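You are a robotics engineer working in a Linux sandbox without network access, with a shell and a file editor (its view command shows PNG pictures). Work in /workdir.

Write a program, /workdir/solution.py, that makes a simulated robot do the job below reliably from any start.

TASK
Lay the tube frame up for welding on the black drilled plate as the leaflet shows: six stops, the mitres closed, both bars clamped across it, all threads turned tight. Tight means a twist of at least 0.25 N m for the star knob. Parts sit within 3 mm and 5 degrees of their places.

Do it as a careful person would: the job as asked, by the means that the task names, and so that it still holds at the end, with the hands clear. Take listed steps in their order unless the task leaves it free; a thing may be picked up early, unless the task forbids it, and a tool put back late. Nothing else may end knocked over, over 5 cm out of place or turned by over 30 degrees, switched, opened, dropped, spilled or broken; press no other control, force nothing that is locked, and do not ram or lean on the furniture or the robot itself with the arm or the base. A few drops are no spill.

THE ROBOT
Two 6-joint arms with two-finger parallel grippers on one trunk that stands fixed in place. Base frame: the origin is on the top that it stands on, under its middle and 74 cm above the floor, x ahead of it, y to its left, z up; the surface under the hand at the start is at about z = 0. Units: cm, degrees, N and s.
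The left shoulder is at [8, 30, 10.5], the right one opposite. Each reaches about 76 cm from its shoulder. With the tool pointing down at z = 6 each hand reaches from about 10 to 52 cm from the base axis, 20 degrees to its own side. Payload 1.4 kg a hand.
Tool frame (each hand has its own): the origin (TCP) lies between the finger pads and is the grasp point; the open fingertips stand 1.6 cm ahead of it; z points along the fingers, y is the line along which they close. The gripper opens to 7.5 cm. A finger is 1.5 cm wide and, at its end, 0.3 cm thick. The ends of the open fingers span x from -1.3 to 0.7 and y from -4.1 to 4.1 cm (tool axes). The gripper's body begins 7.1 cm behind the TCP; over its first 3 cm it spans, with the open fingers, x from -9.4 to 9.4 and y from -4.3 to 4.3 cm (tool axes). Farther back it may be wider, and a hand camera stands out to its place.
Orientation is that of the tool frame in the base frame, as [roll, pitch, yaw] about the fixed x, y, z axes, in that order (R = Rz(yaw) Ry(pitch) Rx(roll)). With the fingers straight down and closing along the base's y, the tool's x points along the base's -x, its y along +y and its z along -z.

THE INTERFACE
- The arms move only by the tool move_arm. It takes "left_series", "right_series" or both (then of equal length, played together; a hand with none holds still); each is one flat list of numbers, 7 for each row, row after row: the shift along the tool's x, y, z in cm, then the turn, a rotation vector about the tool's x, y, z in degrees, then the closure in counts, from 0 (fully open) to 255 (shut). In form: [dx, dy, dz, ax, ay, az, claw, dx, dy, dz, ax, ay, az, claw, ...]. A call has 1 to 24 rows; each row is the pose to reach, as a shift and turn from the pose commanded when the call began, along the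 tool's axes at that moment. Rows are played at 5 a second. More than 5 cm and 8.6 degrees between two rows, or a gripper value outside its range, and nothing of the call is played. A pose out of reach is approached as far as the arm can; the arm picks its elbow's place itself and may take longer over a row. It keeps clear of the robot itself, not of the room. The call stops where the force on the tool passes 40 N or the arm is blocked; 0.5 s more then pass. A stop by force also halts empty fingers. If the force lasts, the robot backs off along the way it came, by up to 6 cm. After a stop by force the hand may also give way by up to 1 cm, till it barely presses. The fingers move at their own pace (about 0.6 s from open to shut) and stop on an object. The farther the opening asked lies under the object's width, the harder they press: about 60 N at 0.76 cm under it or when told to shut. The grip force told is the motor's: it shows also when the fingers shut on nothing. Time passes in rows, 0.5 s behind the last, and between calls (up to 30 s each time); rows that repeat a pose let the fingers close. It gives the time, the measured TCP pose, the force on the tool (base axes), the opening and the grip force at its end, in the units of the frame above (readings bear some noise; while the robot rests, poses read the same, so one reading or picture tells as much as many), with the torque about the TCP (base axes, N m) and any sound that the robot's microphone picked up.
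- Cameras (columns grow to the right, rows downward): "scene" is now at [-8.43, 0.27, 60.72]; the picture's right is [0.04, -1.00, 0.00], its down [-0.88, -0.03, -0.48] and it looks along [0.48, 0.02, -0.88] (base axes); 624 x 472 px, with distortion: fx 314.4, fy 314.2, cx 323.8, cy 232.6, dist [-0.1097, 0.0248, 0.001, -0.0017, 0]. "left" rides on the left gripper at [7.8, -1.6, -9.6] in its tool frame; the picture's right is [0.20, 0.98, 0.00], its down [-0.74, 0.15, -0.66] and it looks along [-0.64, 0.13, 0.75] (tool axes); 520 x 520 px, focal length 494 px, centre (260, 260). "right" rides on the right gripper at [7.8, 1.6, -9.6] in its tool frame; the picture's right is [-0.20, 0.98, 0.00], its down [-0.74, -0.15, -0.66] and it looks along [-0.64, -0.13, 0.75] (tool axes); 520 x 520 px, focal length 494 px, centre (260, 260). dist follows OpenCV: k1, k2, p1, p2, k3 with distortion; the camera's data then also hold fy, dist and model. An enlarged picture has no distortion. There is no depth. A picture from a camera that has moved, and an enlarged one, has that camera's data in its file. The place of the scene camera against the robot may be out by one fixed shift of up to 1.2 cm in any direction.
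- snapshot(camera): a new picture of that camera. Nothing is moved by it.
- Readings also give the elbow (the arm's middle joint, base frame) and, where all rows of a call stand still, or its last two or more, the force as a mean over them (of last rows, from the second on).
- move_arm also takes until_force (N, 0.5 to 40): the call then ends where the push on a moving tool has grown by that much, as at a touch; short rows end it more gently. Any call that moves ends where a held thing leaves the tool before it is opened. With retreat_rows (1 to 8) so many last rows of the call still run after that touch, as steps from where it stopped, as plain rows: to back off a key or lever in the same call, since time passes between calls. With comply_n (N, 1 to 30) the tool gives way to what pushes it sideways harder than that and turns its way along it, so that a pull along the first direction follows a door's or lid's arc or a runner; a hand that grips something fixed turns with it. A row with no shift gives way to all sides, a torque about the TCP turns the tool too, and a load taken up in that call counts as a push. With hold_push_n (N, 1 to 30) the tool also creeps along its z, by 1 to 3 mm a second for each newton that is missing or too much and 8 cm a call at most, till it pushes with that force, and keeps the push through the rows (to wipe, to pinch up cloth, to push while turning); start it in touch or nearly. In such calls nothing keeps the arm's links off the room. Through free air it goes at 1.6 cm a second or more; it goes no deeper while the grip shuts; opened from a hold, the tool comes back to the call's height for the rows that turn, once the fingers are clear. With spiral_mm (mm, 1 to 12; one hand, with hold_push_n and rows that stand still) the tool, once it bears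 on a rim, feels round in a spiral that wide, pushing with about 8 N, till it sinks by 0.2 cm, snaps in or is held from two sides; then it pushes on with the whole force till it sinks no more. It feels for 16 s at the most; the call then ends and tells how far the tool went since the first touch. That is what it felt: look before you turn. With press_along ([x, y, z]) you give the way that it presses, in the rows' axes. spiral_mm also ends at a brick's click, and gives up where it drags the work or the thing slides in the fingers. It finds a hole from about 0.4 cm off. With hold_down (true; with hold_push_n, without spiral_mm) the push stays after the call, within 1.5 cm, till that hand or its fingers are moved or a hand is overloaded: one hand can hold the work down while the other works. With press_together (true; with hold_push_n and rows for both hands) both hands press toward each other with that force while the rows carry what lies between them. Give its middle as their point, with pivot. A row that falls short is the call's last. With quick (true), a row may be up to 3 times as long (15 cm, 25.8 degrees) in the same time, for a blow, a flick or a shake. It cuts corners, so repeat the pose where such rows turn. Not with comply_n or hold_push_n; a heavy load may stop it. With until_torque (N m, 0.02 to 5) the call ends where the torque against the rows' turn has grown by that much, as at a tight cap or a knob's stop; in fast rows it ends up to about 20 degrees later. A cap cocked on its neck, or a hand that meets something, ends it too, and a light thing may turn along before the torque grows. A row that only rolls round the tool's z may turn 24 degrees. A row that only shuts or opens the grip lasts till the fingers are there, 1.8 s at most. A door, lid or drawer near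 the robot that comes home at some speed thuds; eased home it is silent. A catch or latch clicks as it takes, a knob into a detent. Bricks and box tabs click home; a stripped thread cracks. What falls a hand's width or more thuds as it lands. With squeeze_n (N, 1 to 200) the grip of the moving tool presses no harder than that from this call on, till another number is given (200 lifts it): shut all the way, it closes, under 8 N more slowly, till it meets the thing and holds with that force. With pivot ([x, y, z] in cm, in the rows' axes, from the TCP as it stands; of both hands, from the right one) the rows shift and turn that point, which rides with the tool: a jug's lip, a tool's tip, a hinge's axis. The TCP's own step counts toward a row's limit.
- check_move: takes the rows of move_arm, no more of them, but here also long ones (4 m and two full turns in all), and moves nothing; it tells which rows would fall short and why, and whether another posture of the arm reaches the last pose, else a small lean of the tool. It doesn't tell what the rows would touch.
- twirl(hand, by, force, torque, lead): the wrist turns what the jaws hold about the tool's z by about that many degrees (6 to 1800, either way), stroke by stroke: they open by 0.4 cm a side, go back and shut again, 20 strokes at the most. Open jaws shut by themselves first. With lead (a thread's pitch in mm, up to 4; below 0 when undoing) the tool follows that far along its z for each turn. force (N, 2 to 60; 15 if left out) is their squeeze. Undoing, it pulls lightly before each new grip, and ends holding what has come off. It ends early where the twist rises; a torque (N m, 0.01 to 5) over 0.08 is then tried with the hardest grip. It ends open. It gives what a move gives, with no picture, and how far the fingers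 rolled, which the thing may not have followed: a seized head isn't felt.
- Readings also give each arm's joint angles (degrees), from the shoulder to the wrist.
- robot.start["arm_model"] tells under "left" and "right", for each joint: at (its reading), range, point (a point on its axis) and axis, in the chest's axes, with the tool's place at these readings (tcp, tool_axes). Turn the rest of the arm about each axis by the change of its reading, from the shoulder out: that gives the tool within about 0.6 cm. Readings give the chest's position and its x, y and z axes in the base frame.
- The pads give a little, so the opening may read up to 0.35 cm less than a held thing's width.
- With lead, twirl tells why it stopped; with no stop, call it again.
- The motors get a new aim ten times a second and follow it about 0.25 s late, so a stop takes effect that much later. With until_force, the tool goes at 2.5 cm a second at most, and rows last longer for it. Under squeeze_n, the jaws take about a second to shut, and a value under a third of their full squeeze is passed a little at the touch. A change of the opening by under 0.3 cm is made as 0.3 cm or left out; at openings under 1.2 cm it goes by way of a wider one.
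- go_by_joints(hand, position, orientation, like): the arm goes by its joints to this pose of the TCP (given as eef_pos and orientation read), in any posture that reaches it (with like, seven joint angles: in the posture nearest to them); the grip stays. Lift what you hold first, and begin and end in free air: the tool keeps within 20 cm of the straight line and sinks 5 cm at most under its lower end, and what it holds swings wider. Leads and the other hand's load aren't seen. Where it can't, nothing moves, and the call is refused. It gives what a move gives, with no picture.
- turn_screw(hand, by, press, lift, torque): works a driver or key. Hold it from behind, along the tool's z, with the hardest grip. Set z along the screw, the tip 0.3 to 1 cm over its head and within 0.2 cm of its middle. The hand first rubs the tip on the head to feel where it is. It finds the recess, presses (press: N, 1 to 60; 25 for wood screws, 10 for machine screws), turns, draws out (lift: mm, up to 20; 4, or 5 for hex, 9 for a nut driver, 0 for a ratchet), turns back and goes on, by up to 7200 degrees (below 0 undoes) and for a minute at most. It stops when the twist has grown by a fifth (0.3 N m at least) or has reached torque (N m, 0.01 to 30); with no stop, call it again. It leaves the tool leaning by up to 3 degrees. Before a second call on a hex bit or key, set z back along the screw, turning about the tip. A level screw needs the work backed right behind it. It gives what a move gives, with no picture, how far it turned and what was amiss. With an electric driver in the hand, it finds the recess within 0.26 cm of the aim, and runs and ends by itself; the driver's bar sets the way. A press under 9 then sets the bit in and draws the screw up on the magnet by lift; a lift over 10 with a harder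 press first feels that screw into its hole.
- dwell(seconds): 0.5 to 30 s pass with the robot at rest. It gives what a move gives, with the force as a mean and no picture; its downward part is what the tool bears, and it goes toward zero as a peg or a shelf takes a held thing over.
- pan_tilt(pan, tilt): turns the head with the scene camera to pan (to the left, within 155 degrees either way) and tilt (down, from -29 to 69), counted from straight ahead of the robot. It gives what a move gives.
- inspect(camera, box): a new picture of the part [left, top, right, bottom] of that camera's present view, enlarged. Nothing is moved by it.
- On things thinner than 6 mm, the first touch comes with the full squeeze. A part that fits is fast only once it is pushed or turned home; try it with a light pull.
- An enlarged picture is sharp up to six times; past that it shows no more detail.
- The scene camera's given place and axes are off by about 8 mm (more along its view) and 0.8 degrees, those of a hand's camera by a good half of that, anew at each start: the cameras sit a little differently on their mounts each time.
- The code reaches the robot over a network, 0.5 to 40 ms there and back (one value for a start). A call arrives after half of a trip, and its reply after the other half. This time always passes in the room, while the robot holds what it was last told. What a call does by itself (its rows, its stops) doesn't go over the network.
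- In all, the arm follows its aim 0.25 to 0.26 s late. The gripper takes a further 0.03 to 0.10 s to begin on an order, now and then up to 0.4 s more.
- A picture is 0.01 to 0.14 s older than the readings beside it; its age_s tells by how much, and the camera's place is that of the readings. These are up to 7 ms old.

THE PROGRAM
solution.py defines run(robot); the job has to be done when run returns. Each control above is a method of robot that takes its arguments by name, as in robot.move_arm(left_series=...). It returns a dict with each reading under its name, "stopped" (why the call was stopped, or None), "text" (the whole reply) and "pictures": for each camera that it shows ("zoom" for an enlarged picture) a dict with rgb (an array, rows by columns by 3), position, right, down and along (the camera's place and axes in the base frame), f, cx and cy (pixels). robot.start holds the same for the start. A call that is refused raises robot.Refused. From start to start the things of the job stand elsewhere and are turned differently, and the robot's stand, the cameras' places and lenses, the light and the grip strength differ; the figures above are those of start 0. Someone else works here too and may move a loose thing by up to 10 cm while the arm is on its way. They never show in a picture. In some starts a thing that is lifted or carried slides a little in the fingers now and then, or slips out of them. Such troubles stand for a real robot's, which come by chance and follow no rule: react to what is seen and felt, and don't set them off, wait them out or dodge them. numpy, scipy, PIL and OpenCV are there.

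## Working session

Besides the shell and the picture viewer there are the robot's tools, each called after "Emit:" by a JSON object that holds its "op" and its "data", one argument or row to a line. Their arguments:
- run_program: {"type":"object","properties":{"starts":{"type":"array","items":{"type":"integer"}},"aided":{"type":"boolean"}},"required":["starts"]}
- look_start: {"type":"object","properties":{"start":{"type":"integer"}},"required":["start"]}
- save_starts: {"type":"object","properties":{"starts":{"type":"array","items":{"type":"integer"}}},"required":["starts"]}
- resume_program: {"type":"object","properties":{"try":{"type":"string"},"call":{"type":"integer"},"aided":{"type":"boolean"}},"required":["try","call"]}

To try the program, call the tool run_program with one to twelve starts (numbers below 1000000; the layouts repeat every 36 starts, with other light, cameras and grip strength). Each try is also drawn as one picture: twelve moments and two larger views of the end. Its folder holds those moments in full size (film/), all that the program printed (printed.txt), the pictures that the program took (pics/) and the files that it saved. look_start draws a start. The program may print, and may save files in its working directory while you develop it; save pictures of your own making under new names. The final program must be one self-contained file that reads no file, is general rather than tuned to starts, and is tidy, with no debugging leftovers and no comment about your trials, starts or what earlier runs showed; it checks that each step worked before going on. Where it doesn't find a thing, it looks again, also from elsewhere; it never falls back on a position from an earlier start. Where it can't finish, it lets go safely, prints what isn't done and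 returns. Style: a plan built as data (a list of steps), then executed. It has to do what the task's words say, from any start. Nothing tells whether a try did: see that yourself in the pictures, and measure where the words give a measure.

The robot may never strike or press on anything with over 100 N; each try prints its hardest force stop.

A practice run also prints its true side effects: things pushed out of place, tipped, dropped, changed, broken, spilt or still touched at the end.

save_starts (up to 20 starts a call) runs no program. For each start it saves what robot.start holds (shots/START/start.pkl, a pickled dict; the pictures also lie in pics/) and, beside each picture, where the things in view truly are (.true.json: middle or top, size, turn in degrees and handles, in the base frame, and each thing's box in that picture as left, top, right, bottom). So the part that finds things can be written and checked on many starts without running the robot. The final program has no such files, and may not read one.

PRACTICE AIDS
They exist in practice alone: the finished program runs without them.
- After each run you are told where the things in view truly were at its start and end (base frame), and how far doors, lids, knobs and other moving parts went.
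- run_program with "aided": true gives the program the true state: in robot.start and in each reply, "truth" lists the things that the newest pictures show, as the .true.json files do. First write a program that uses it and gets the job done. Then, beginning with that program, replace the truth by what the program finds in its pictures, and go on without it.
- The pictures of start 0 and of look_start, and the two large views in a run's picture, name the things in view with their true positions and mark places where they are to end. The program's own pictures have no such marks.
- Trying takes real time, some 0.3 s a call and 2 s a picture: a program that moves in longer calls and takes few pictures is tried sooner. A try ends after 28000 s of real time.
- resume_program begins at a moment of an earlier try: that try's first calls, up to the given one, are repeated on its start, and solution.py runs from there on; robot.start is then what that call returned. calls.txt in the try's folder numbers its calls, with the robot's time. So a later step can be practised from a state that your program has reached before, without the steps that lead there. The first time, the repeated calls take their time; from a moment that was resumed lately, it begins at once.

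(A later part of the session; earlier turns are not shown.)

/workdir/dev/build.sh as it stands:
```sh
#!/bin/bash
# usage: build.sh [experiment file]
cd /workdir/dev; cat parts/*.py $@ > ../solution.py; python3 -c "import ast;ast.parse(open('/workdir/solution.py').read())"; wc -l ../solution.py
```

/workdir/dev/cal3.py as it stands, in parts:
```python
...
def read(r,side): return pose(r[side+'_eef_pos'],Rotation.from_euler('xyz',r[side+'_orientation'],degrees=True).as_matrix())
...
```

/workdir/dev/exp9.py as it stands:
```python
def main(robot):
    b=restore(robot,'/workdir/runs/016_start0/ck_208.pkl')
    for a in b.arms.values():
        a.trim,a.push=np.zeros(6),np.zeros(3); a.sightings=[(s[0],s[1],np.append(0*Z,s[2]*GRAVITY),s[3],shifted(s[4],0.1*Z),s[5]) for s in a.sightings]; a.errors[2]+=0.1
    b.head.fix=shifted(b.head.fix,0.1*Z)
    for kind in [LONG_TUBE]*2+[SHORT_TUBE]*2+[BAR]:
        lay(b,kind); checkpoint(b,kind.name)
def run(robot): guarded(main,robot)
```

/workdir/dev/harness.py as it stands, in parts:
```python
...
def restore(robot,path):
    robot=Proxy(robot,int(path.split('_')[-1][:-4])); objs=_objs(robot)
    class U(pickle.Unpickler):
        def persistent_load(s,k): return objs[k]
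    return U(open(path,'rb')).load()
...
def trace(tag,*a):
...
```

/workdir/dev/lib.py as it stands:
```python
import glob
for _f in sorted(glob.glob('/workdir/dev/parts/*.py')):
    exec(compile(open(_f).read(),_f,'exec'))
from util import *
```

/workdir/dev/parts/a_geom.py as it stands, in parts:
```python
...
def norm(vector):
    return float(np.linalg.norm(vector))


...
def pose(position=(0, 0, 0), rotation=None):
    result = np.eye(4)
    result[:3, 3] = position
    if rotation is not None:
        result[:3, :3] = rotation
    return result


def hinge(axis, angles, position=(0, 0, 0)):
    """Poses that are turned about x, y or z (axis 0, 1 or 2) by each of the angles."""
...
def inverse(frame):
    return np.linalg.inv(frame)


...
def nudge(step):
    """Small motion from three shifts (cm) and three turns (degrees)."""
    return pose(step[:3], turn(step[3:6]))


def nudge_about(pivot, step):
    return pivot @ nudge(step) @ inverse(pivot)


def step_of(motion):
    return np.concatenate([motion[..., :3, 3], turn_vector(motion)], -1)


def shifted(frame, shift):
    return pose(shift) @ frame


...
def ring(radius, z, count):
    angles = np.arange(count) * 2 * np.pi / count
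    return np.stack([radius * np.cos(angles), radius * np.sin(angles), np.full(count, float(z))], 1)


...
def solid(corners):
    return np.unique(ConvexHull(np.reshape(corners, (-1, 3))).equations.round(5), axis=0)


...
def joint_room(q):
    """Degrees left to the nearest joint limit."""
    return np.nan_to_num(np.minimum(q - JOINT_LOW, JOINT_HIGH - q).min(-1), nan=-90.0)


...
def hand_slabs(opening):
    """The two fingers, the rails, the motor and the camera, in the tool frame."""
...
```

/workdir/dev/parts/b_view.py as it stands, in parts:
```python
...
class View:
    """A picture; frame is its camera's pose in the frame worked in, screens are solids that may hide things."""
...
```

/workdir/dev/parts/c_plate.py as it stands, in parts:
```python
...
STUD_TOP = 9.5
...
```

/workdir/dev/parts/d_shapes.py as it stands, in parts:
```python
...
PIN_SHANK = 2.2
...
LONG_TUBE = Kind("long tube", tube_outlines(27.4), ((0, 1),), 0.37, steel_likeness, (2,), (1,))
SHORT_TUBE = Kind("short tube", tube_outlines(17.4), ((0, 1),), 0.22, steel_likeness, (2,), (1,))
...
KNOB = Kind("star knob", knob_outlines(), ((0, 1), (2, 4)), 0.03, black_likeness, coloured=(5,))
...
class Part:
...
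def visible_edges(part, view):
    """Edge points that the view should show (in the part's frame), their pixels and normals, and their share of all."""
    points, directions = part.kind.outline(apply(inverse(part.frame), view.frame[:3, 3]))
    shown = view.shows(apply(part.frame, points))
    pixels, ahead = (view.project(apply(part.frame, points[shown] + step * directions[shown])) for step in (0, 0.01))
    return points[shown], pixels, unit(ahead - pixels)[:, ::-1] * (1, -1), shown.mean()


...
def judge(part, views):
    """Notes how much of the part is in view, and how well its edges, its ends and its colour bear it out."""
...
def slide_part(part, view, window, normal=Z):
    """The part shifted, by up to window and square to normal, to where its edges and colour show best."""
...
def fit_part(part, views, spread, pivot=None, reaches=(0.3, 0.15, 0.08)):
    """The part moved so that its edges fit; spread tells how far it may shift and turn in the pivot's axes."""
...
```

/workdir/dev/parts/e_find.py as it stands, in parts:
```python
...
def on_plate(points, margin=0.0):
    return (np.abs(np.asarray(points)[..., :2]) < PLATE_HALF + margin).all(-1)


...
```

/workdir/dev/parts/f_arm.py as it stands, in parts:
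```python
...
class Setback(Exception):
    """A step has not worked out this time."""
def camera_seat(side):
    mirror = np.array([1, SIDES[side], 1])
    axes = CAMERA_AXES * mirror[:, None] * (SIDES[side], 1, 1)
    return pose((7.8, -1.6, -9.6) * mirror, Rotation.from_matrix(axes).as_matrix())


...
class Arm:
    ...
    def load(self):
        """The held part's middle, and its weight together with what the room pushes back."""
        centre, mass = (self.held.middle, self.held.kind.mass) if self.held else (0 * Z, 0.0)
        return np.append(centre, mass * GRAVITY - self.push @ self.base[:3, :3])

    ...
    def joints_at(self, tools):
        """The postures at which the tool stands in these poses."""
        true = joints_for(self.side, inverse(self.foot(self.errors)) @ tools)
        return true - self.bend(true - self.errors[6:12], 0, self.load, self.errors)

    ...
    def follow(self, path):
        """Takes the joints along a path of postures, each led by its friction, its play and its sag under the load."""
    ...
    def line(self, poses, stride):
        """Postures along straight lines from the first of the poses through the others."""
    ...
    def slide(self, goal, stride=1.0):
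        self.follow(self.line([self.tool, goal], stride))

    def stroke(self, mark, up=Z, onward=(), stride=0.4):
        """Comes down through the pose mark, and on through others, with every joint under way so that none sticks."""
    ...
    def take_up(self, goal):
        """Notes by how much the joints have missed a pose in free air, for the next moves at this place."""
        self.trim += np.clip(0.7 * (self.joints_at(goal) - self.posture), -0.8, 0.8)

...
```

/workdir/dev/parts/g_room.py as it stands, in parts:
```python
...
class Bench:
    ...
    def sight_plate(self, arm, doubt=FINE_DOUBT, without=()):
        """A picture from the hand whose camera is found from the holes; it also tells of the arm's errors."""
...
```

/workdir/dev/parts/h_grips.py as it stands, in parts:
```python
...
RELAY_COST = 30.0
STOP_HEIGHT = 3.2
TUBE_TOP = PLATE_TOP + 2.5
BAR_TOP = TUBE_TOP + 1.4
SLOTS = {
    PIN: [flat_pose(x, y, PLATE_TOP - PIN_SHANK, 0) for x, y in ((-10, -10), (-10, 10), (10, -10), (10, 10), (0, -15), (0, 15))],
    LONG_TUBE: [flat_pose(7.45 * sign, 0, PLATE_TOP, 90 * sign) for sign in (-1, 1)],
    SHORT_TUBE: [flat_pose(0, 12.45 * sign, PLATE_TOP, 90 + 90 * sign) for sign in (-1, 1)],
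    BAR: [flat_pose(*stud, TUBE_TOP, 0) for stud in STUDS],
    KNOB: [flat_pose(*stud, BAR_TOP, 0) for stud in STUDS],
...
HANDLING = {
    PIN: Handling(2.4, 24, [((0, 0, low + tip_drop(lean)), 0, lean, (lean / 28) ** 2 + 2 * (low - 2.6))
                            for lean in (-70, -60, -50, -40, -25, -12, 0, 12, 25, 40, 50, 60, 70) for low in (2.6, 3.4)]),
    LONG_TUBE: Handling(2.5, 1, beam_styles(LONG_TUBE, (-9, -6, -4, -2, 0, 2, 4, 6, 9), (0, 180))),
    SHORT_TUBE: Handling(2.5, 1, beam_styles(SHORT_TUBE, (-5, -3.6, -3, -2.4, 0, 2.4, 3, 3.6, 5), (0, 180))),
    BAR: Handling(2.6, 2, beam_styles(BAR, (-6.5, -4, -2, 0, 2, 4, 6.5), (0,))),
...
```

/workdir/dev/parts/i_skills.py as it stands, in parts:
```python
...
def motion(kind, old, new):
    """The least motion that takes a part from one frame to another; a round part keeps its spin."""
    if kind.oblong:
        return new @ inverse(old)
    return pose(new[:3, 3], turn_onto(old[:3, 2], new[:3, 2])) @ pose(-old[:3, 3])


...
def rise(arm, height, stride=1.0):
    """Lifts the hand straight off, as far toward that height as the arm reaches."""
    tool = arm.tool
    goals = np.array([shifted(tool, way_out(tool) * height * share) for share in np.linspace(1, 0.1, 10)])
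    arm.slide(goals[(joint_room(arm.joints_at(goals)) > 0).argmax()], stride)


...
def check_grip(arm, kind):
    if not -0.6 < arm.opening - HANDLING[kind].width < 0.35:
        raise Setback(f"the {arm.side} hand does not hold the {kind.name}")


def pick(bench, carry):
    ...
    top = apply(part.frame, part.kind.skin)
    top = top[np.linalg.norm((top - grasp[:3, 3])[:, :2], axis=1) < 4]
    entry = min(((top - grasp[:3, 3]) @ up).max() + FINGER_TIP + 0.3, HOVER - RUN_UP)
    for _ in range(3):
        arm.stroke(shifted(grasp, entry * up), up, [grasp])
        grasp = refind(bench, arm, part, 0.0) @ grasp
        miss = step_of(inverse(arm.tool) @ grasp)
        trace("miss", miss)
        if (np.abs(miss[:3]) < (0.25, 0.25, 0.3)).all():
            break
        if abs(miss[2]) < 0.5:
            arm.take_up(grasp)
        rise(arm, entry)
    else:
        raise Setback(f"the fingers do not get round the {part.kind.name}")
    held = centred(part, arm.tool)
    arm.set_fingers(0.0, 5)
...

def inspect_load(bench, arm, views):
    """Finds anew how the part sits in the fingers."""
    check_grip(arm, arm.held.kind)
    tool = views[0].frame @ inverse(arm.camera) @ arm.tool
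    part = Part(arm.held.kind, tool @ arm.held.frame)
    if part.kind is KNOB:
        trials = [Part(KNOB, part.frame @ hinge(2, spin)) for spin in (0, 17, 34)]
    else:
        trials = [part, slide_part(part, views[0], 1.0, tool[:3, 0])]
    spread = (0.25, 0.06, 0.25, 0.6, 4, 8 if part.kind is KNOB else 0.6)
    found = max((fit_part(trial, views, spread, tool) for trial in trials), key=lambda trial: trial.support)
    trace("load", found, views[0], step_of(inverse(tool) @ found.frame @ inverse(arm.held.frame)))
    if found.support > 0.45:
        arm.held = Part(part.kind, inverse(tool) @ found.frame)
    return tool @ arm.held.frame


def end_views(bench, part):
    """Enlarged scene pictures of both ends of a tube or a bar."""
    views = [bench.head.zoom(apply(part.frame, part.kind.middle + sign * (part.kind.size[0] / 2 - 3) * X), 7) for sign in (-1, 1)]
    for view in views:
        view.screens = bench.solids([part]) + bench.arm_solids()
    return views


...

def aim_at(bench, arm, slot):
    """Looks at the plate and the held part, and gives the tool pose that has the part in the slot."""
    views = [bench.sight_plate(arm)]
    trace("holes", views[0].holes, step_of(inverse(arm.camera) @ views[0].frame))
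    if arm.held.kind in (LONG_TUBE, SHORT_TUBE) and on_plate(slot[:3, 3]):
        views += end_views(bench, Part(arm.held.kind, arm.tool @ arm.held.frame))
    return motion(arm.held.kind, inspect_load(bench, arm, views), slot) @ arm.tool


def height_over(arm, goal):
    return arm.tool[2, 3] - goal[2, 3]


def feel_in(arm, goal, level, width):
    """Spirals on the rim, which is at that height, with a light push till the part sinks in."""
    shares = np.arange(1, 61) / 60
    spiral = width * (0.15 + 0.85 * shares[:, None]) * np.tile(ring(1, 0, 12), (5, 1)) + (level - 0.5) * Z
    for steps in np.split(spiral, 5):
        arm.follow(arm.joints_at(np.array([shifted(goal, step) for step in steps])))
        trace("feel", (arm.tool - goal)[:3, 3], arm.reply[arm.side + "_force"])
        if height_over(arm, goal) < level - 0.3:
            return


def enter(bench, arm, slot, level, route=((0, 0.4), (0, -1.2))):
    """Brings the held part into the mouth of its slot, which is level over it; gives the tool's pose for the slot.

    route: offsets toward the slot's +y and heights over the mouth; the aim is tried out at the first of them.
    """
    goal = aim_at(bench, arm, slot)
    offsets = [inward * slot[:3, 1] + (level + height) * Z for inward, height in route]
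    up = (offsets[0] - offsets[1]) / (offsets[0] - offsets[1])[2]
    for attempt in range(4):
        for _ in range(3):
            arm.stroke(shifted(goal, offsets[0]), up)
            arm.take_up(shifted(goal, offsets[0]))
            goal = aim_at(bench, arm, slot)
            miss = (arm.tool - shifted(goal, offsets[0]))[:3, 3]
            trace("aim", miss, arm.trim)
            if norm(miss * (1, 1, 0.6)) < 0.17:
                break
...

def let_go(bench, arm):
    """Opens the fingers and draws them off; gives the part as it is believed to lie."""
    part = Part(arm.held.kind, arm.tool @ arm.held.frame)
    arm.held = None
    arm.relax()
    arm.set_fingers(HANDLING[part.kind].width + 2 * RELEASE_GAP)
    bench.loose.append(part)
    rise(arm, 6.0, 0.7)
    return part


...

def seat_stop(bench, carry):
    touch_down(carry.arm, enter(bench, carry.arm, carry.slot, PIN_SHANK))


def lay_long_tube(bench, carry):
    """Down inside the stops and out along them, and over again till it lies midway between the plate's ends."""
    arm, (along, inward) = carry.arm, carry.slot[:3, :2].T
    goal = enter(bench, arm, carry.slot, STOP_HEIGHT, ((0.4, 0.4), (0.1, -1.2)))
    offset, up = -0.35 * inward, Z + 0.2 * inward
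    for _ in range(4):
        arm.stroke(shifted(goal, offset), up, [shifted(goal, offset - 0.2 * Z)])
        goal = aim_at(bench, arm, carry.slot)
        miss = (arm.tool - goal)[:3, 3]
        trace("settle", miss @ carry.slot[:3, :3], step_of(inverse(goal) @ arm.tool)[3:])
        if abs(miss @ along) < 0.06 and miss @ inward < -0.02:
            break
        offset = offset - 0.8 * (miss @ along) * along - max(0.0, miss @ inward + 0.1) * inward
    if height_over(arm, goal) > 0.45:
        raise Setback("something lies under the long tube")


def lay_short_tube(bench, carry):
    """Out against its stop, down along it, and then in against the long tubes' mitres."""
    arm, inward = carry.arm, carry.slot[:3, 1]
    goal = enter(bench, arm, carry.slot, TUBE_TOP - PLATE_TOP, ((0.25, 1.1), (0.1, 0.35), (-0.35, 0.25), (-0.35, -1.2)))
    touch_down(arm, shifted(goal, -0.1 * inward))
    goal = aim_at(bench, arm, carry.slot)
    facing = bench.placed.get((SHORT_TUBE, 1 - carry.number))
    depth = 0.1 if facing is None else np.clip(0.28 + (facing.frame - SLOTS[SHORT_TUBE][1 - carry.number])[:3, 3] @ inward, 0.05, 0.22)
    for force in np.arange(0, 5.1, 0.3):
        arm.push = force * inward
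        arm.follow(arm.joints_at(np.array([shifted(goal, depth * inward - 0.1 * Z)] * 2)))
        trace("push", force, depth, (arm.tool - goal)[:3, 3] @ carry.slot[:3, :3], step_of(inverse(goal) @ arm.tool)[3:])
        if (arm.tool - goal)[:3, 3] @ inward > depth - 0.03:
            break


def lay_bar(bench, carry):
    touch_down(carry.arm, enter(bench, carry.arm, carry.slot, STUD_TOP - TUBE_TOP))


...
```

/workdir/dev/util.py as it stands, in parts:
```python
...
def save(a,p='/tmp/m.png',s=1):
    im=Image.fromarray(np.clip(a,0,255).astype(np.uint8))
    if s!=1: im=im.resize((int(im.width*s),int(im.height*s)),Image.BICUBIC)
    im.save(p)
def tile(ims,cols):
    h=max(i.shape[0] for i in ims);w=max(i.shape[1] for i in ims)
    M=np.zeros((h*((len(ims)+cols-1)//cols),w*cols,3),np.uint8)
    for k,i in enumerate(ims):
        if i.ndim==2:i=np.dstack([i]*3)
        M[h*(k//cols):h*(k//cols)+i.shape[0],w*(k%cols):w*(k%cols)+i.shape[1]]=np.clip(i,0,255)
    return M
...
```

View /workdir/runs/020_start0/film.png

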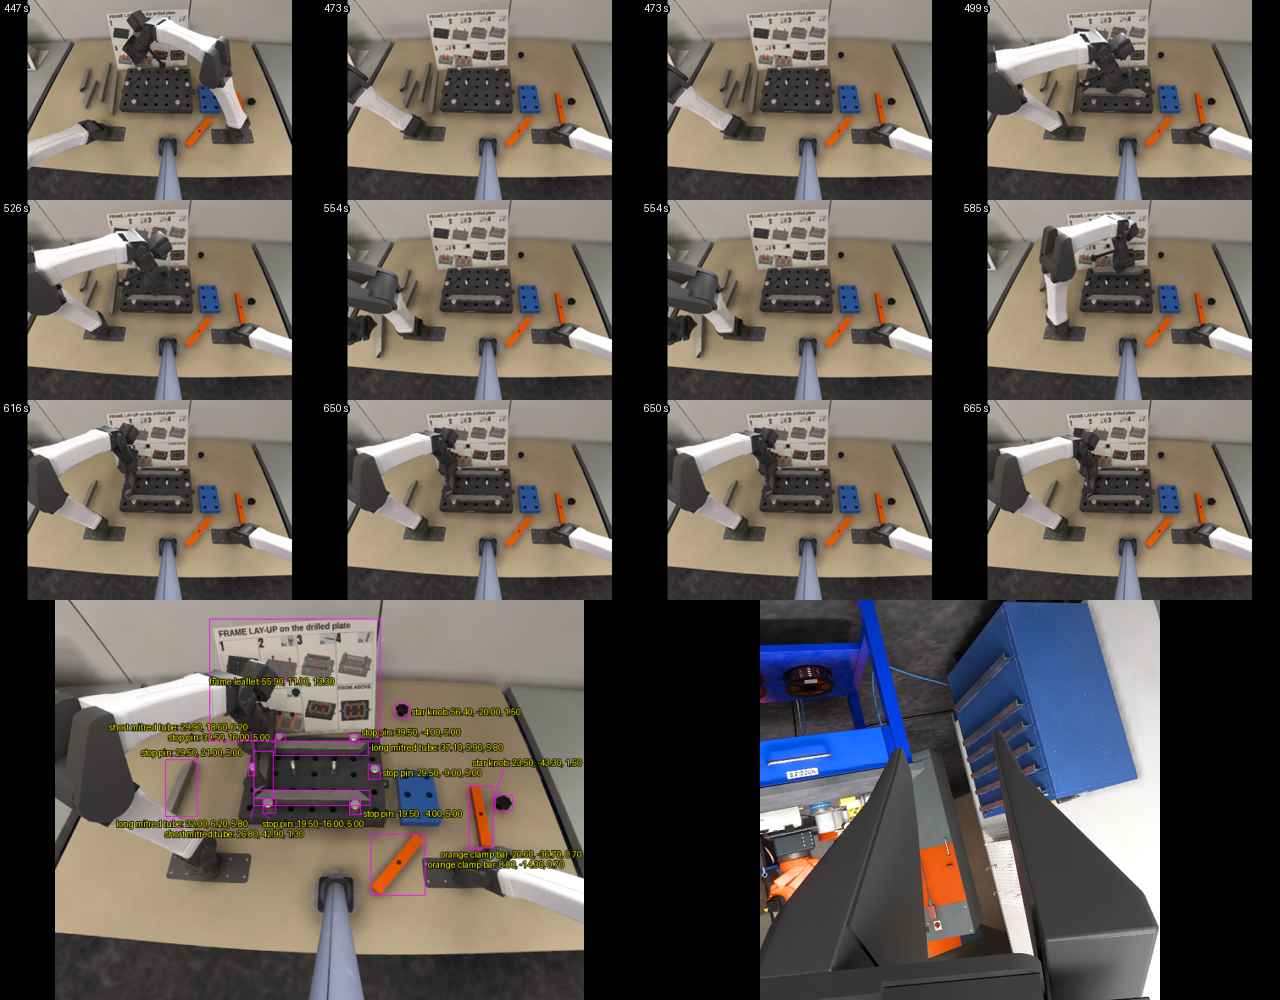

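```bash
cd /workdir/dev; ls ../runs/020_start0/pics | wc -l; ls ../runs/020_start0/pics | grep png | head -30 | tr '\n' ' '; python3 - <<'E'
import sys; sys.path.insert(0,'/workdir/dev')
from util import *
fs=sorted(glob.glob('/workdir/runs/020_start0/pics/*.png'))
ims=[np.array(Image.open(f'/workdir/runs/020_start0/tr/{k:03d}.jpg').resize((420,420),Image.BICUBIC)) for k in (5,8,11,13,14,29)]
save(tile(ims,3))
E
```

```text
126
248_right.png 257_left.png 260_left.png 263_left.png 266_left.png 272_left.png 273_zoom.png 274_zoom.png 276_left.png 277_zoom.png 278_zoom.png 280_left.png 281_zoom.png 282_zoom.png 285_left.png 286_zoom.png 287_zoom.png 289_left.png 290_zoom.png 291_zoom.png 293_left.png 294_zoom.png 295_zoom.png 297_left.png 298_zoom.png 299_zoom.png 303_left.png 304_zoom.png 305_zoom.png 310_left.png 
```

View /tmp/m.png

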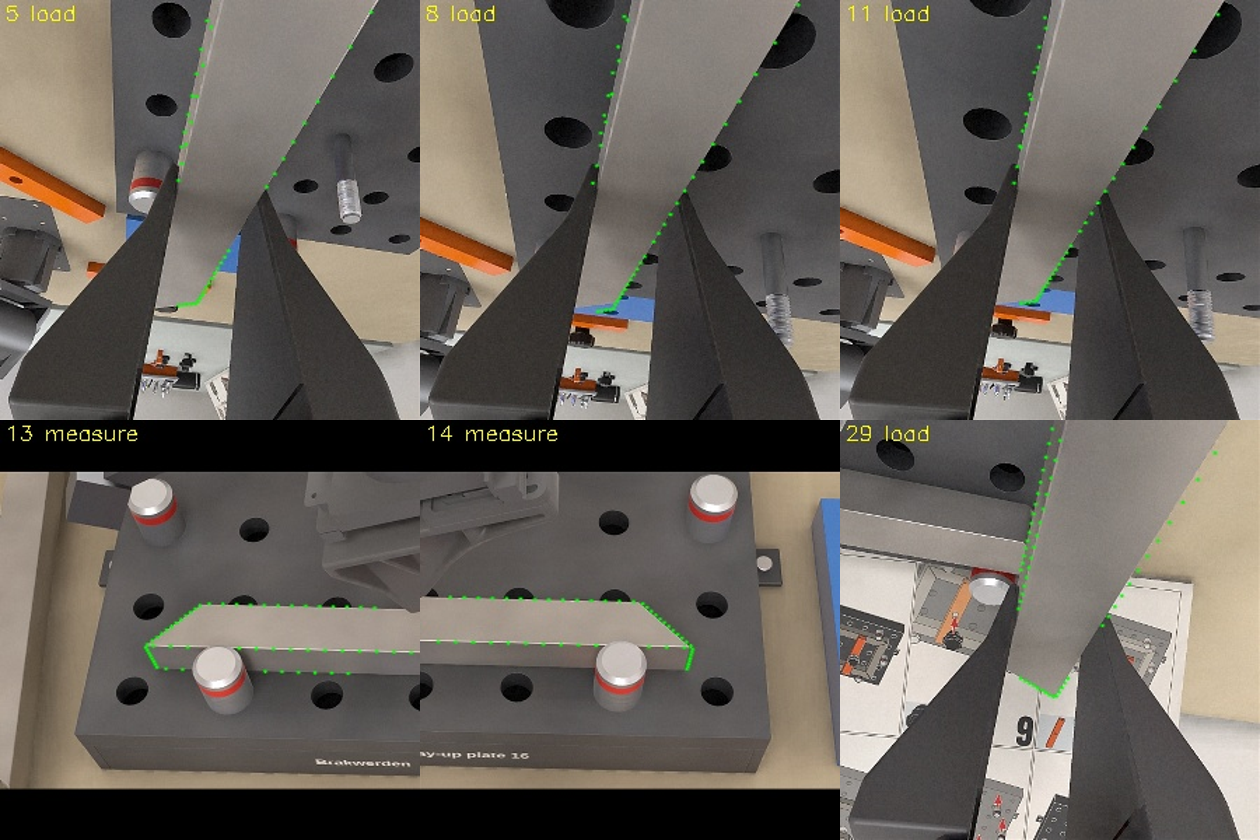

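```bash
cd /workdir/dev; python3 - <<'E'
import sys; sys.path.insert(0,'/workdir/dev')
from util import *
fs=sorted(glob.glob('/workdir/runs/020_start0/pics/*left.png'))
print([f[-12:-9] for f in fs])
ims=[np.array(Image.open(f).resize((260,260))) for f in fs]
save(tile(ims[:24],6))
E
```

```text
['257', '260', '263', '266', '272', '276', '280', '285', '289', '293', '297', '303', '310', '313', '318', '327', '330', '336', '340', '346', '350', '356', '362', '365', '369', '374', '385', '389']
```

View /tmp/m.png

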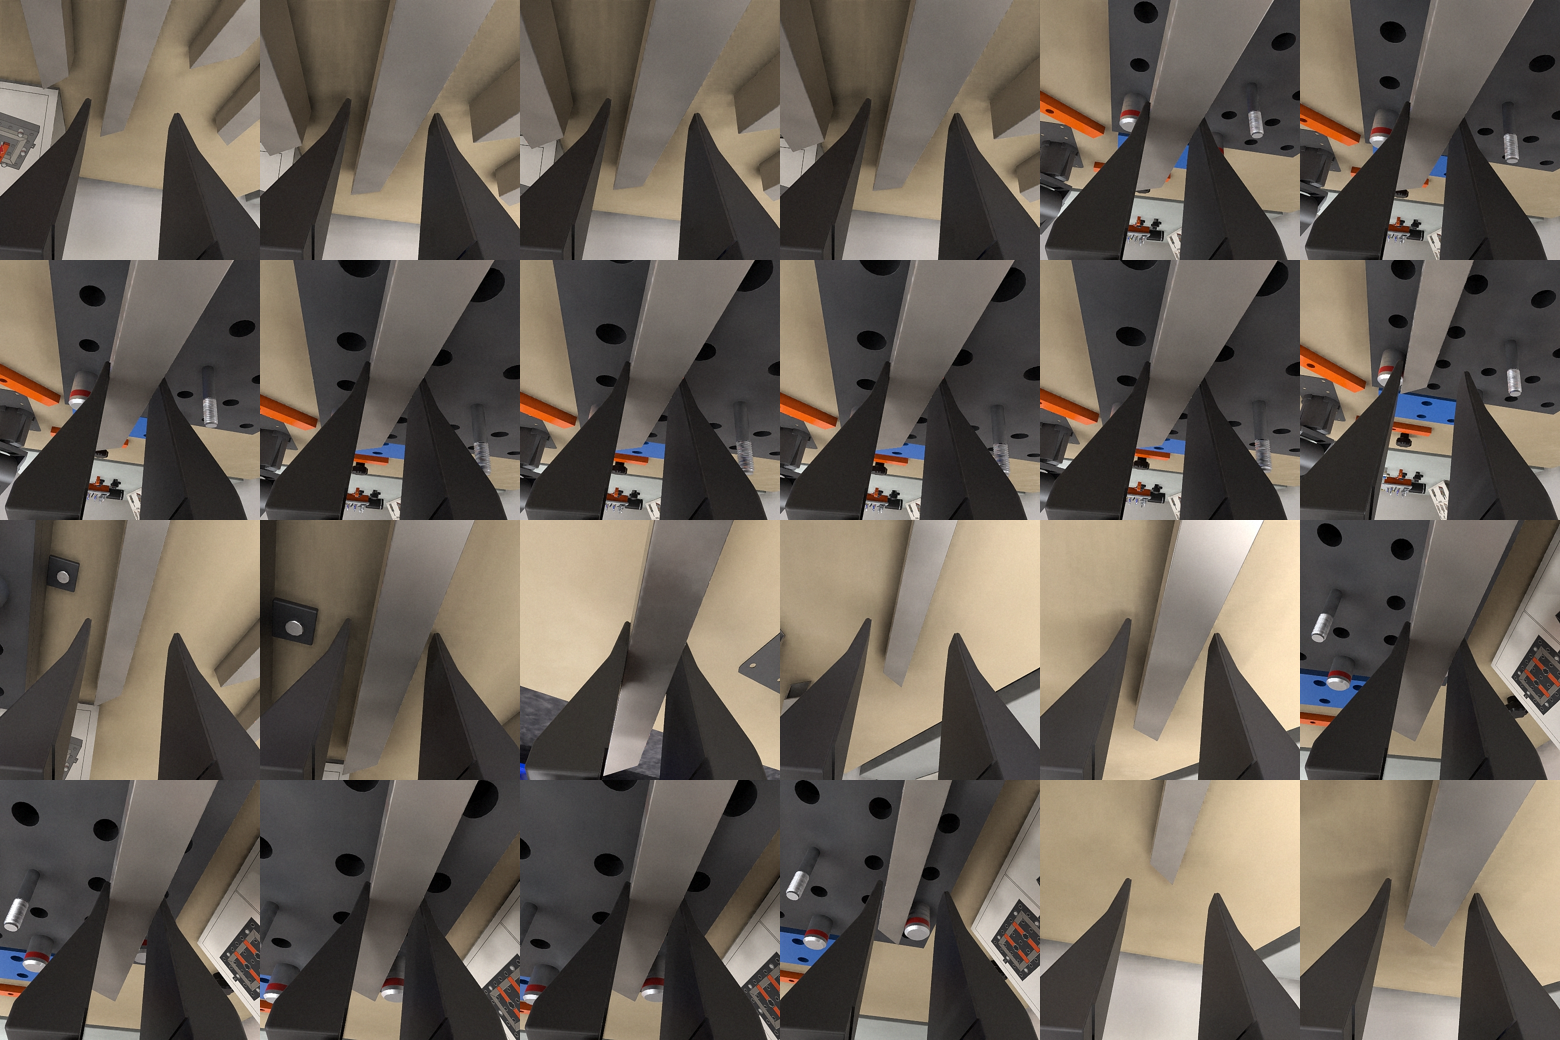

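```bash
cd /workdir/dev; cat > /tmp/inh.py <<'E'
import sys; sys.path.insert(0,'/workdir/dev')
from lib import *
import lib,types
exec(open('/workdir/dev/harness.py').read())
class R: start=None; Refused=Exception
ck=sorted(glob.glob('/workdir/runs/020_start0/ck_*'))[-1]
b=restore(R(),ck); a=b.arms['left']; print(ck,a.errors[12:18])
ims=[]
for n,kind in ((272,LONG_TUBE),(276,LONG_TUBE),(285,LONG_TUBE),(297,LONG_TUBE),(318,LONG_TUBE),(336,LONG_TUBE),(346,LONG_TUBE),(369,SHORT_TUBE),(385,SHORT_TUBE)):
    v=View(load(f'/workdir/runs/020_start0/pics/{n}_left.png')); v.frame=camera_seat('left')@nudge(a.errors[12:18]); v.screens=[solid(c) for c in hand_slabs(2.47)[:2]]
    H=HANDLING[kind]; c=[judge(Part(kind,inverse(g)),[v]) for g in H.grips]
    c=sorted(c,key=lambda p:-p.support)[:25]
    f=[(fit_part(p,[v],(0.25,0.06,0.25,0.6,4,0.6),np.eye(4)),p) for p in c]; f.sort(key=lambda t:-t[0].support)
    for p,p0 in f[:2]:
        T=inverse(p.frame); print(n,f'{p.support:.2f}',T[:3,3].round(2),'lean',np.degrees(np.arcsin(-T[2,0])).round(1),inverse(p0.frame)[:3,3].round(2),step_of(p.frame@inverse(p0.frame)).round(2))
    p=f[0][0]; im=cv2.resize(v.rgb[0:420,130:480],None,fx=1.4,fy=1.4,interpolation=cv2.INTER_CUBIC)
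    for q in (visible_edges(p,v)[1]-(130,0)+.5)*1.4-.5: cv2.circle(im,(int(q[0]*16),int(q[1]*16)),14,(0,255,0),-1,cv2.LINE_AA,4)
    ims.append(im)
save(tile([ims[k] for k in (0,2,4,5,6,7)],3))
E
python3 /tmp/inh.py
```

```text
/workdir/runs/020_start0/ck_313.pkl [-0.21 -0.26 -0.05  0.05  0.19  0.29]
272 1.00 [-0.02 -0.    2.73] lean 19.9 [-0.    0.    2.74] [-0.02  0.   -0.    0.64 -0.08 -0.17]
272 0.88 [2.03 0.01 2.74] lean 20.1 [ 2.   -0.    2.74] [-0.03  0.01  0.01  0.67  0.06 -0.24]
276 0.93 [-0.05  0.03  2.68] lean 20.3 [-0.    0.    2.74] [-0.07 -0.03 -0.04 -0.16  0.31 -0.12]
276 0.90 [9.18 0.03 2.69] lean 20.4 [9.   0.   2.74] [ 0.15 -0.03 -0.12 -0.16  0.37 -0.15]
285 0.97 [0.05 0.04 2.65] lean 20.4 [-0.    0.    2.74] [ 0.02 -0.04 -0.1  -0.32  0.38 -0.  ]
285 0.91 [ 3.94 -0.04  2.66] lean 20.5 [ 4.   -0.    2.74] [ 0.02 -0.04 -0.09 -0.33  0.55 -0.09]
297 0.95 [-0.05 -0.05  2.62] lean 21.1 [ 0.   -0.    2.74] [ 0.01 -0.05 -0.13 -0.18  1.09  0.13]
297 0.92 [-1.88 -0.06  2.61] lean 21.0 [-2.    0.    2.74] [-0.16 -0.06 -0.08 -0.31  0.95  0.25]
318 0.97 [-0.04  0.04  1.68] lean -0.2 [-0.   0.   1.9] [-0.04 -0.04 -0.22 -0.14 -0.16  0.19]
318 0.94 [-4.    0.03  1.72] lean 0.5 [-4.   0.   1.9] [-0.   -0.03 -0.18 -0.12  0.45  0.04]
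336 0.95 [-0.03 -0.03  2.47] lean 10.0 [0.  0.  2.7] [-0.01 -0.03 -0.22 -0.08 -0.03  0.12]
336 0.86 [8.61 0.05 2.35] lean 8.6 [9. 0. 2.] [-0.33 -0.05  0.4  -0.17 -1.42  0.36]
346 0.95 [-0.07 -0.03  2.45] lean 10.0 [0.  0.  2.7] [ 0.03 -0.03 -0.25 -0.1  -0.02  0.09]
346 0.85 [-1.86  0.02  2.48] lean 10.5 [-2.   0.   2.7] [ 0.09 -0.02 -0.24 -0.06  0.55 -0.15]
369 0.98 [-2.69 -0.02  2.46] lean 19.9 [-2.4   0.    2.74] [ 0.17 -0.02 -0.36  0.09 -0.09  0.29]
369 0.98 [-2.92 -0.04  2.42] lean 19.5 [-3.6   0.    2.04] [-0.51 -0.05  0.58 -0.03 -0.52  0.55]
385 0.98 [-2.72 -0.03  2.42] lean 22.1 [-2.4   0.    2.74] [ 0.18 -0.03 -0.43  0.18  2.11 -0.01]
385 0.88 [2.27 0.04 2.39] lean 21.9 [2.4  0.   2.74] [-0.25 -0.04 -0.28  0.14  1.88  0.07]
```

View /tmp/m.png

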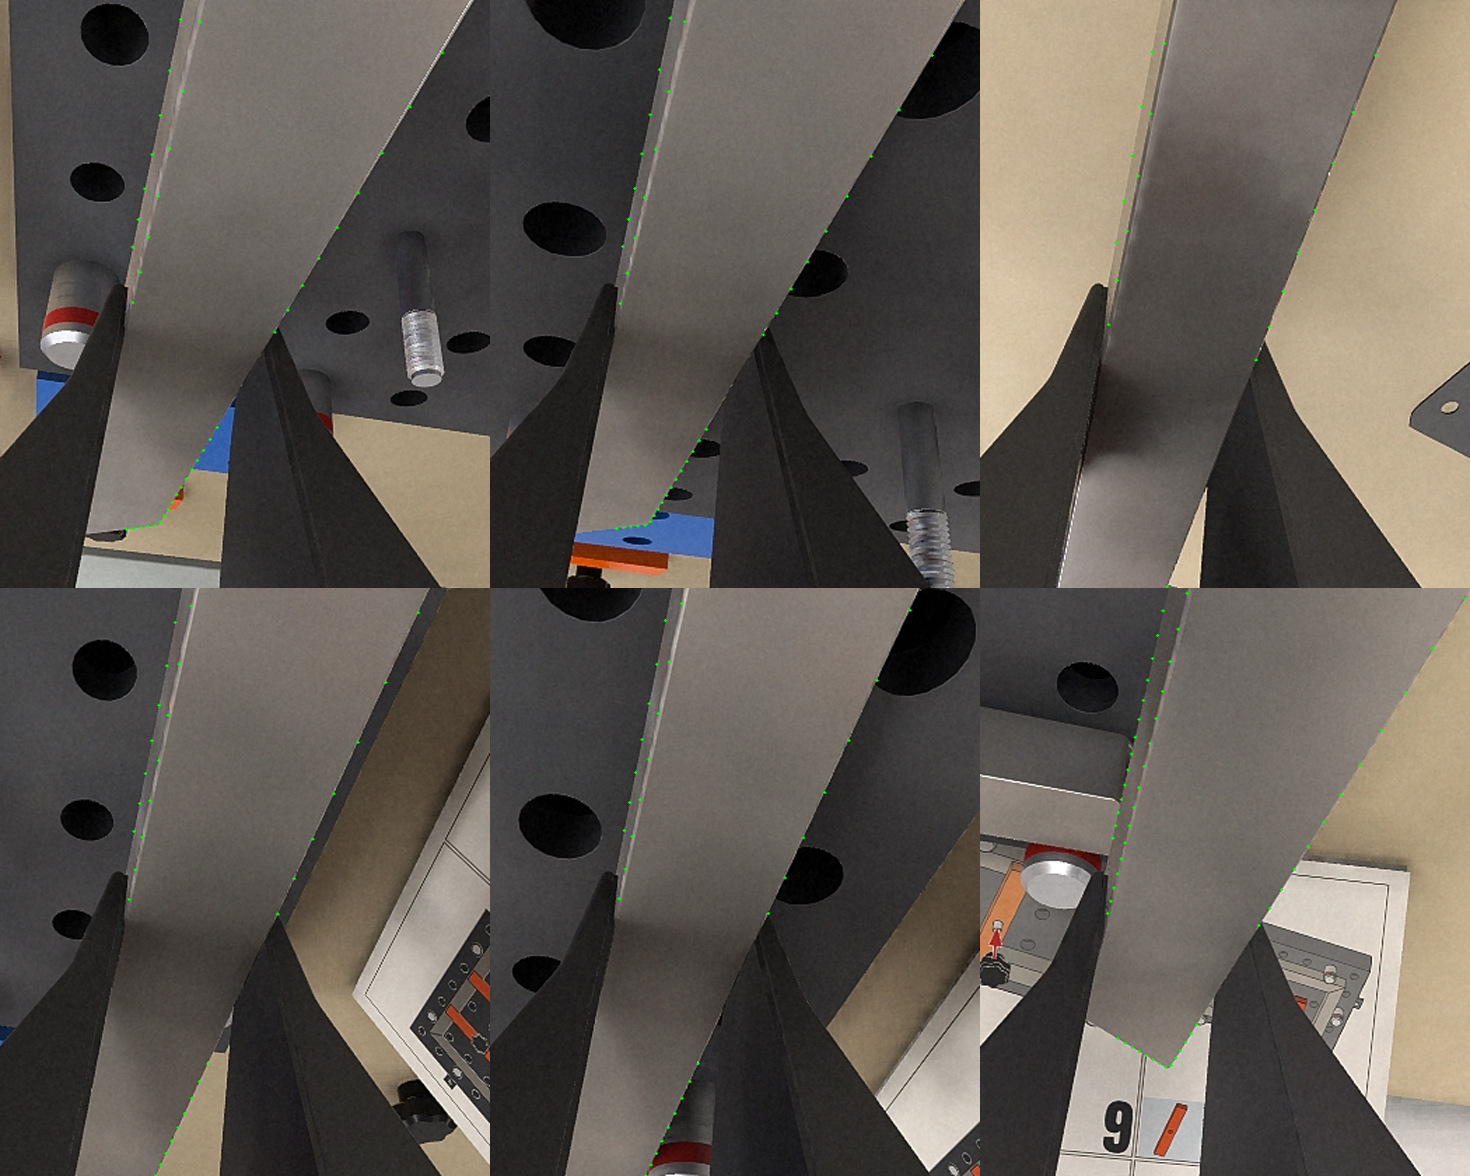

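```bash
cd /workdir/dev; cat > ed.py <<'E'
def sub(path,old,new,cnt=1):
    path='/workdir/dev/'+path; s=open(path).read(); assert s.count(old)>=1,(path,old[:60]); open(path,'w').write(s.replace(old,new) if cnt==0 else s.replace(old,new,cnt))
def cut(path,a,b,new):
    path='/workdir/dev/'+path; s=open(path).read(); i=s.index(a); j=s.index(b,i) if b else len(s); open(path,'w').write(s[:i]+new+s[j:])
E
python3 - <<'E'
from ed import *
f='parts/i_skills.py'
sub(f,"(np.abs(miss[:3]) < (0.25, 0.25, 0.3)).all()","(np.abs(miss[:3]) < (0.6 if part.kind.oblong else 0.25, 0.25, 0.35)).all()")
cut(f,'def inspect_load','def end_views','''def inspect_load(arm, view):
    """Finds anew how the part sits in the fingers; gives it as it hangs in the room."""
    check_grip(arm, arm.held.kind)
    tool = view.frame @ inverse(arm.camera) @ arm.tool
    part = Part(arm.held.kind, tool @ arm.held.frame)
    if part.kind is KNOB:
        trials = [Part(KNOB, part.frame @ hinge(2, spin)) for spin in (0, 17, 34)]
    else:
        trials = [part, slide_part(part, view, 1.0, tool[:3, 0])]
    spread = (0.25, 0.06, 0.25, 0.6, 4, 8 if part.kind is KNOB else 0.6)
    found = max((fit_part(trial, [view], spread, tool) for trial in trials), key=lambda trial: trial.support)
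    trace("load", found, view, step_of(inverse(tool) @ found.frame @ inverse(arm.held.frame)))
    if found.support > 0.45:
        arm.held = Part(part.kind, inverse(tool) @ found.frame)
    return Part(part.kind, tool @ arm.held.frame)


''')
cut(f,'def aim_at','def let_go','''def aim_at(bench, arm, slot):
    """Looks at the plate and the held part, and gives the tool pose that has the part in the slot."""
    view = bench.sight_plate(arm)
    trace("holes", view.holes, step_of(inverse(arm.camera) @ view.frame))
    part = inspect_load(arm, view)
    if part.kind is LONG_TUBE and on_plate(slot[:3, 3]):
        views = end_views(bench, part)
        found = fit_part(part, views, (0.4, 0.05, 0.05, 0.1, 0.2, 0.2), part.frame, (0.6, 0.3, 0.15, 0.08))
        trace("ends", found, *views, found.ends, step_of(inverse(part.frame) @ found.frame))
        if found.ends > 0.6:
            along = pose(X * (inverse(part.frame) @ found.frame)[0, 3])
            part.frame, arm.held.frame = part.frame @ along, arm.held.frame @ along
    return motion(part.kind, part.frame, slot) @ arm.tool


def height_over(arm, goal):
    return arm.tool[2, 3] - goal[2, 3]


def off(slot, along=0.0, inward=0.0, height=0.0, dip=0.0):
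    """The motion that takes a part out of its slot by so much, its +x end dipped by so many degrees."""
    return nudge_about(slot, np.array([along, inward, height, 0, dip, 0]))


def approach(bench, arm, slot, route):
    """Takes the held part along a route of offsets from its slot, once its aim holds at the first of them."""
    goal = aim_at(bench, arm, slot)
    up = (route[0] - route[1]) @ slot[:, 3]
    up = up[:3] / up[2]
    for _ in range(3):
        arm.stroke(route[0] @ goal, up)
        arm.take_up(route[0] @ goal)
        goal = aim_at(bench, arm, slot)
        miss = (arm.tool - route[0] @ goal)[:3, 3]
        trace("aim", miss, arm.trim)
        if norm(miss * (1, 1, 0.6)) < 0.2:
            break
    arm.stroke(route[0] @ goal, up, [offset @ goal for offset in route[1:]], 0.25)
    trace("enter", (arm.tool - route[-1] @ goal)[:3, 3], arm.reply[arm.side + "_force"])
    return goal


def circle(arm, middle, radii):
    """Goes once round a pose, level, at radii that grow from the first to the second."""
    steps = ring(1, 0, 12) * np.linspace(*radii, 12)[:, None]
    arm.follow(arm.joints_at(np.array([shifted(middle, step) for step in steps])))


def press(arm, goal, way, most):
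    """Pushes ever harder toward a pose, till the tool is there or the push has grown to most."""
    for force in np.arange(0, most + 0.1, 0.3):
        arm.push = force * way
        arm.follow(arm.joints_at(goal[None]))
        trace("push", force, (arm.tool - goal)[:3, 3], step_of(inverse(goal) @ arm.tool)[3:])
        if (arm.tool - goal)[:3, 3] @ way > -0.03:
            break


def touch_down(arm, goal):
    """Lowers the held part till it bears on what is under it, with a wiggle where it binds."""
    for _ in range(3):
        arm.slide(shifted(goal, -0.3 * Z), 0.4)
        trace("down", (arm.tool - goal)[:3, 3], arm.reply[arm.side + "_force"])
        if height_over(arm, goal) < 0.35:
            return
        circle(arm, shifted(goal, -0.7 * Z), (0.3, 0.5))
    raise Setback(f"the {arm.held.kind.name} sticks on its way down")


def feel_in(bench, arm, slot, level):
    """Lowers the held part into or onto a round mate that it meets at that height, spiralling on the rim if need be."""
    for attempt in range(4):
        inside = off(slot, height=level - 1.2)
        goal = approach(bench, arm, slot, [off(slot, height=level + 0.4), inside])
        rim = min(height_over(arm, goal), level + 0.2)
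        radii = np.linspace(0.1, 0.7 + 0.1 * attempt, 7)
        for span in zip(radii, radii[1:]):
            if height_over(arm, goal) < level - 0.65 or height_over(arm, goal) < rim - 0.3:
                return touch_down(arm, goal)
            circle(arm, shifted(goal, (rim - 0.55) * Z), span)
            trace("feel", (arm.tool - goal)[:3, 3], arm.reply[arm.side + "_force"])
        rise(arm, 1.5)
    raise Setback(f"the {arm.held.kind.name} does not go into its place")


''')
cut(f,'def seat_stop','SETTERS','''def seat_stop(bench, carry):
    feel_in(bench, carry.arm, carry.slot, PIN_SHANK)


def lay_long_tube(bench, carry):
    """Down inside the stops, over again till it lies midway between the plate's ends, and out against the stops."""
    arm, slot, along = carry.arm, carry.slot, 0.0
    inside = off(slot, inward=0.2, height=STOP_HEIGHT - 1.2)
    goal = approach(bench, arm, slot, [off(slot, inward=0.35, height=STOP_HEIGHT + 0.4), inside])
    if height_over(arm, inside @ goal) > 0.55:
        raise Setback("the long tube does not go down between the stops")
    for _ in range(4):
        arm.stroke(off(slot, along, 0.03, 0.1) @ goal, Z + 0.1 * slot[:3, 1], [off(slot, along, height=-0.25) @ goal], 0.3)
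        goal = aim_at(bench, arm, slot)
        miss = (arm.tool - goal)[:3, 3] @ slot[:3, :3]
        trace("settle", miss, step_of(inverse(goal) @ arm.tool)[3:])
        if abs(miss[0]) < 0.08:
            break
        along -= 0.6 * miss[0]
    if miss[2] > 0.45:
        raise Setback("something lies under the long tube")
    press(arm, off(slot, inward=-0.25, height=-0.15) @ goal, -slot[:3, 1], 1.8)


def lay_short_tube(bench, carry):
    """Against its stop with one end dipped, along to that mitre, the other end down, and in till the mitres close."""
    arm, slot = carry.arm, carry.slot
    rooms = {end: joint_room(arm.joints_at(off(slot, height=3.5, dip=DIP * end) @ carry.release)) for end in (-1, 1)}
    end = max(rooms, key=rooms.get)
    route = [off(slot, along * end, inward, height, DIP * end)
             for along, inward, height in ((-0.5, 0.3, 3.7), (-0.5, 0.15, 2.85), (-0.4, -0.35, 2.55), (0.35, -0.35, 2.5))]
    inside = off(slot, 0.45 * end, -0.35, 1.2)
    for force in (0.6, 2.4, 4.2):
        goal = approach(bench, arm, slot, route)
        press(arm, off(slot, 0.45 * end, -0.35, 2.5, DIP * end) @ goal, end * slot[:3, 0], force)
        arm.push = np.minimum(1, 0.6 / (norm(arm.push) + 1e-6)) * arm.push
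        arm.follow(arm.line([route[-1] @ goal, inside @ goal], 0.3))
        arm.push = np.zeros(3)
        trace("level", (arm.tool - inside @ goal)[:3, 3], step_of(inverse(goal) @ arm.tool)[3:], arm.reply[arm.side + "_force"])
        if height_over(arm, inside @ goal) < 0.45:
            break
        rise(arm, 2.5)
    else:
        raise Setback("the short tube does not go down between its stop and the mitres")
    touch_down(arm, off(slot, inward=-0.1) @ goal)
    goal = aim_at(bench, arm, slot)
    facing = bench.placed.get((SHORT_TUBE, 1 - carry.number))
    depth = 0.1 if facing is None else np.clip(12.73 - abs(facing.frame[1, 3]) * -1 - 2 * 12.45 + 0 * 1, 0.05, 0.22)
    depth = 0.1 if facing is None else np.clip(0.28 + (facing.frame - SLOTS[SHORT_TUBE][1 - carry.number])[:3, 3] @ slot[:3, 1], 0.05, 0.22)
    press(arm, off(slot, inward=depth, height=-0.15) @ goal, slot[:3, 1], 5.1)


def lay_bar(bench, carry):
    feel_in(bench, carry.arm, carry.slot, STUD_TOP - TUBE_TOP)


''')
sub(f,'''    depth = 0.1 if facing is None else np.clip(12.73 - abs(facing.frame[1, 3]) * -1 - 2 * 12.45 + 0 * 1, 0.05, 0.22)
''','')
sub('parts/h_grips.py','STOP_HEIGHT = 3.2','STOP_HEIGHT = 3.2\nDIP = 5.0')
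sub('parts/h_grips.py','(-5, -3.6, -3, -2.4, 0, 2.4, 3, 3.6, 5)','(-4.2, -3.6, -3, 0, 3, 3.6, 4.2)')
E
sed -i "s/for kind in \[LONG_TUBE\]\*2+\[SHORT_TUBE\]\*2+\[BAR\]:/for kind in [LONG_TUBE]*2+[SHORT_TUBE]*2+[BAR]:/" exp9.py; ./build.sh harness.py exp9.py
```

```text
1919 ../solution.py
```

Emit:
{"op": "resume_program", "data": {
  "try": "016_start0",
  "call": 208
}}

```text
start 0: the program ran to its end; ended at 790 s after 243 calls; force stops 0; side effects: none; picture: runs/021_start0/film.png
truly, at the start (base frame, cm): stop pin middle [38.0, -14.8, 2.7], turned -18.0 degrees; stop pin middle [37.7, -27.5, 2.7], turned 29.0 degrees; stop pin middle [10.0, 5.7, 2.7], turned 88.0 degrees; stop pin middle [50.9, -36.3, 2.7], turned 85.0 degrees; stop pin middle [44.1, -15.7, 2.7], turned 89.0 degrees; stop pin middle [24.1, -26.5, 2.7], turned 148.0 degrees; long mitred tube middle [28.3, 29.7, 1.3], turned 6.0 degrees; long mitred tube middle [35.4, 36.6, 1.3], turned 4.0 degrees; short mitred tube middle [26.8, 42.9, 1.3], turned -4.0 degrees; short mitred tube middle [36.9, 48.9, 1.3], turned -175.0 degrees; orange clamp bar middle [8.0, -14.3, 0.7], turned -132.0 degrees; orange clamp bar middle [20.6, -36.7, 0.7], turned -94.0 degrees; star knob middle [56.4, -20.0, 1.5], turned 64.0 degrees; frame leaflet middle [55.9, 11.0, 13.3], turned -84.0 degrees
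truly, at the end (base frame, cm): stop pin middle [39.5, -4.0, 5.0], turned 163.0 degrees; stop pin middle [19.5, -4.0, 5.0], turned 105.0 degrees; stop pin middle [29.5, 21.0, 5.0], turned 28.0 degrees; stop pin middle [39.5, 16.0, 5.0], turned 175.0 degrees; stop pin middle [29.5, -9.0, 5.0], turned -136.0 degrees; stop pin middle [19.5, 16.0, 5.0], turned -94.0 degrees; long mitred tube middle [37.1, 6.0, 5.8], turned 90.0 degrees; long mitred tube middle [21.9, 6.0, 5.8], turned -90.0 degrees; short mitred tube middle [29.3, -6.4, 5.8], turned 0.0 degrees; short mitred tube middle [29.5, 18.3, 5.8], turned 180.0 degrees; orange clamp bar middle [8.0, -14.3, 0.7], turned -132.0 degrees; orange clamp bar middle [29.5, 1.0, 7.7], turned 91.0 degrees; star knob middle [56.4, -20.0, 1.5], turned 64.0 degrees; frame leaflet middle [55.9, 11.0, 13.3], turned -84.0 degrees
558s cpu 26 [('move', 173, 453, 1110), ('snap', 44, 46, 0), ('insp', 26, 34, 0)]
```

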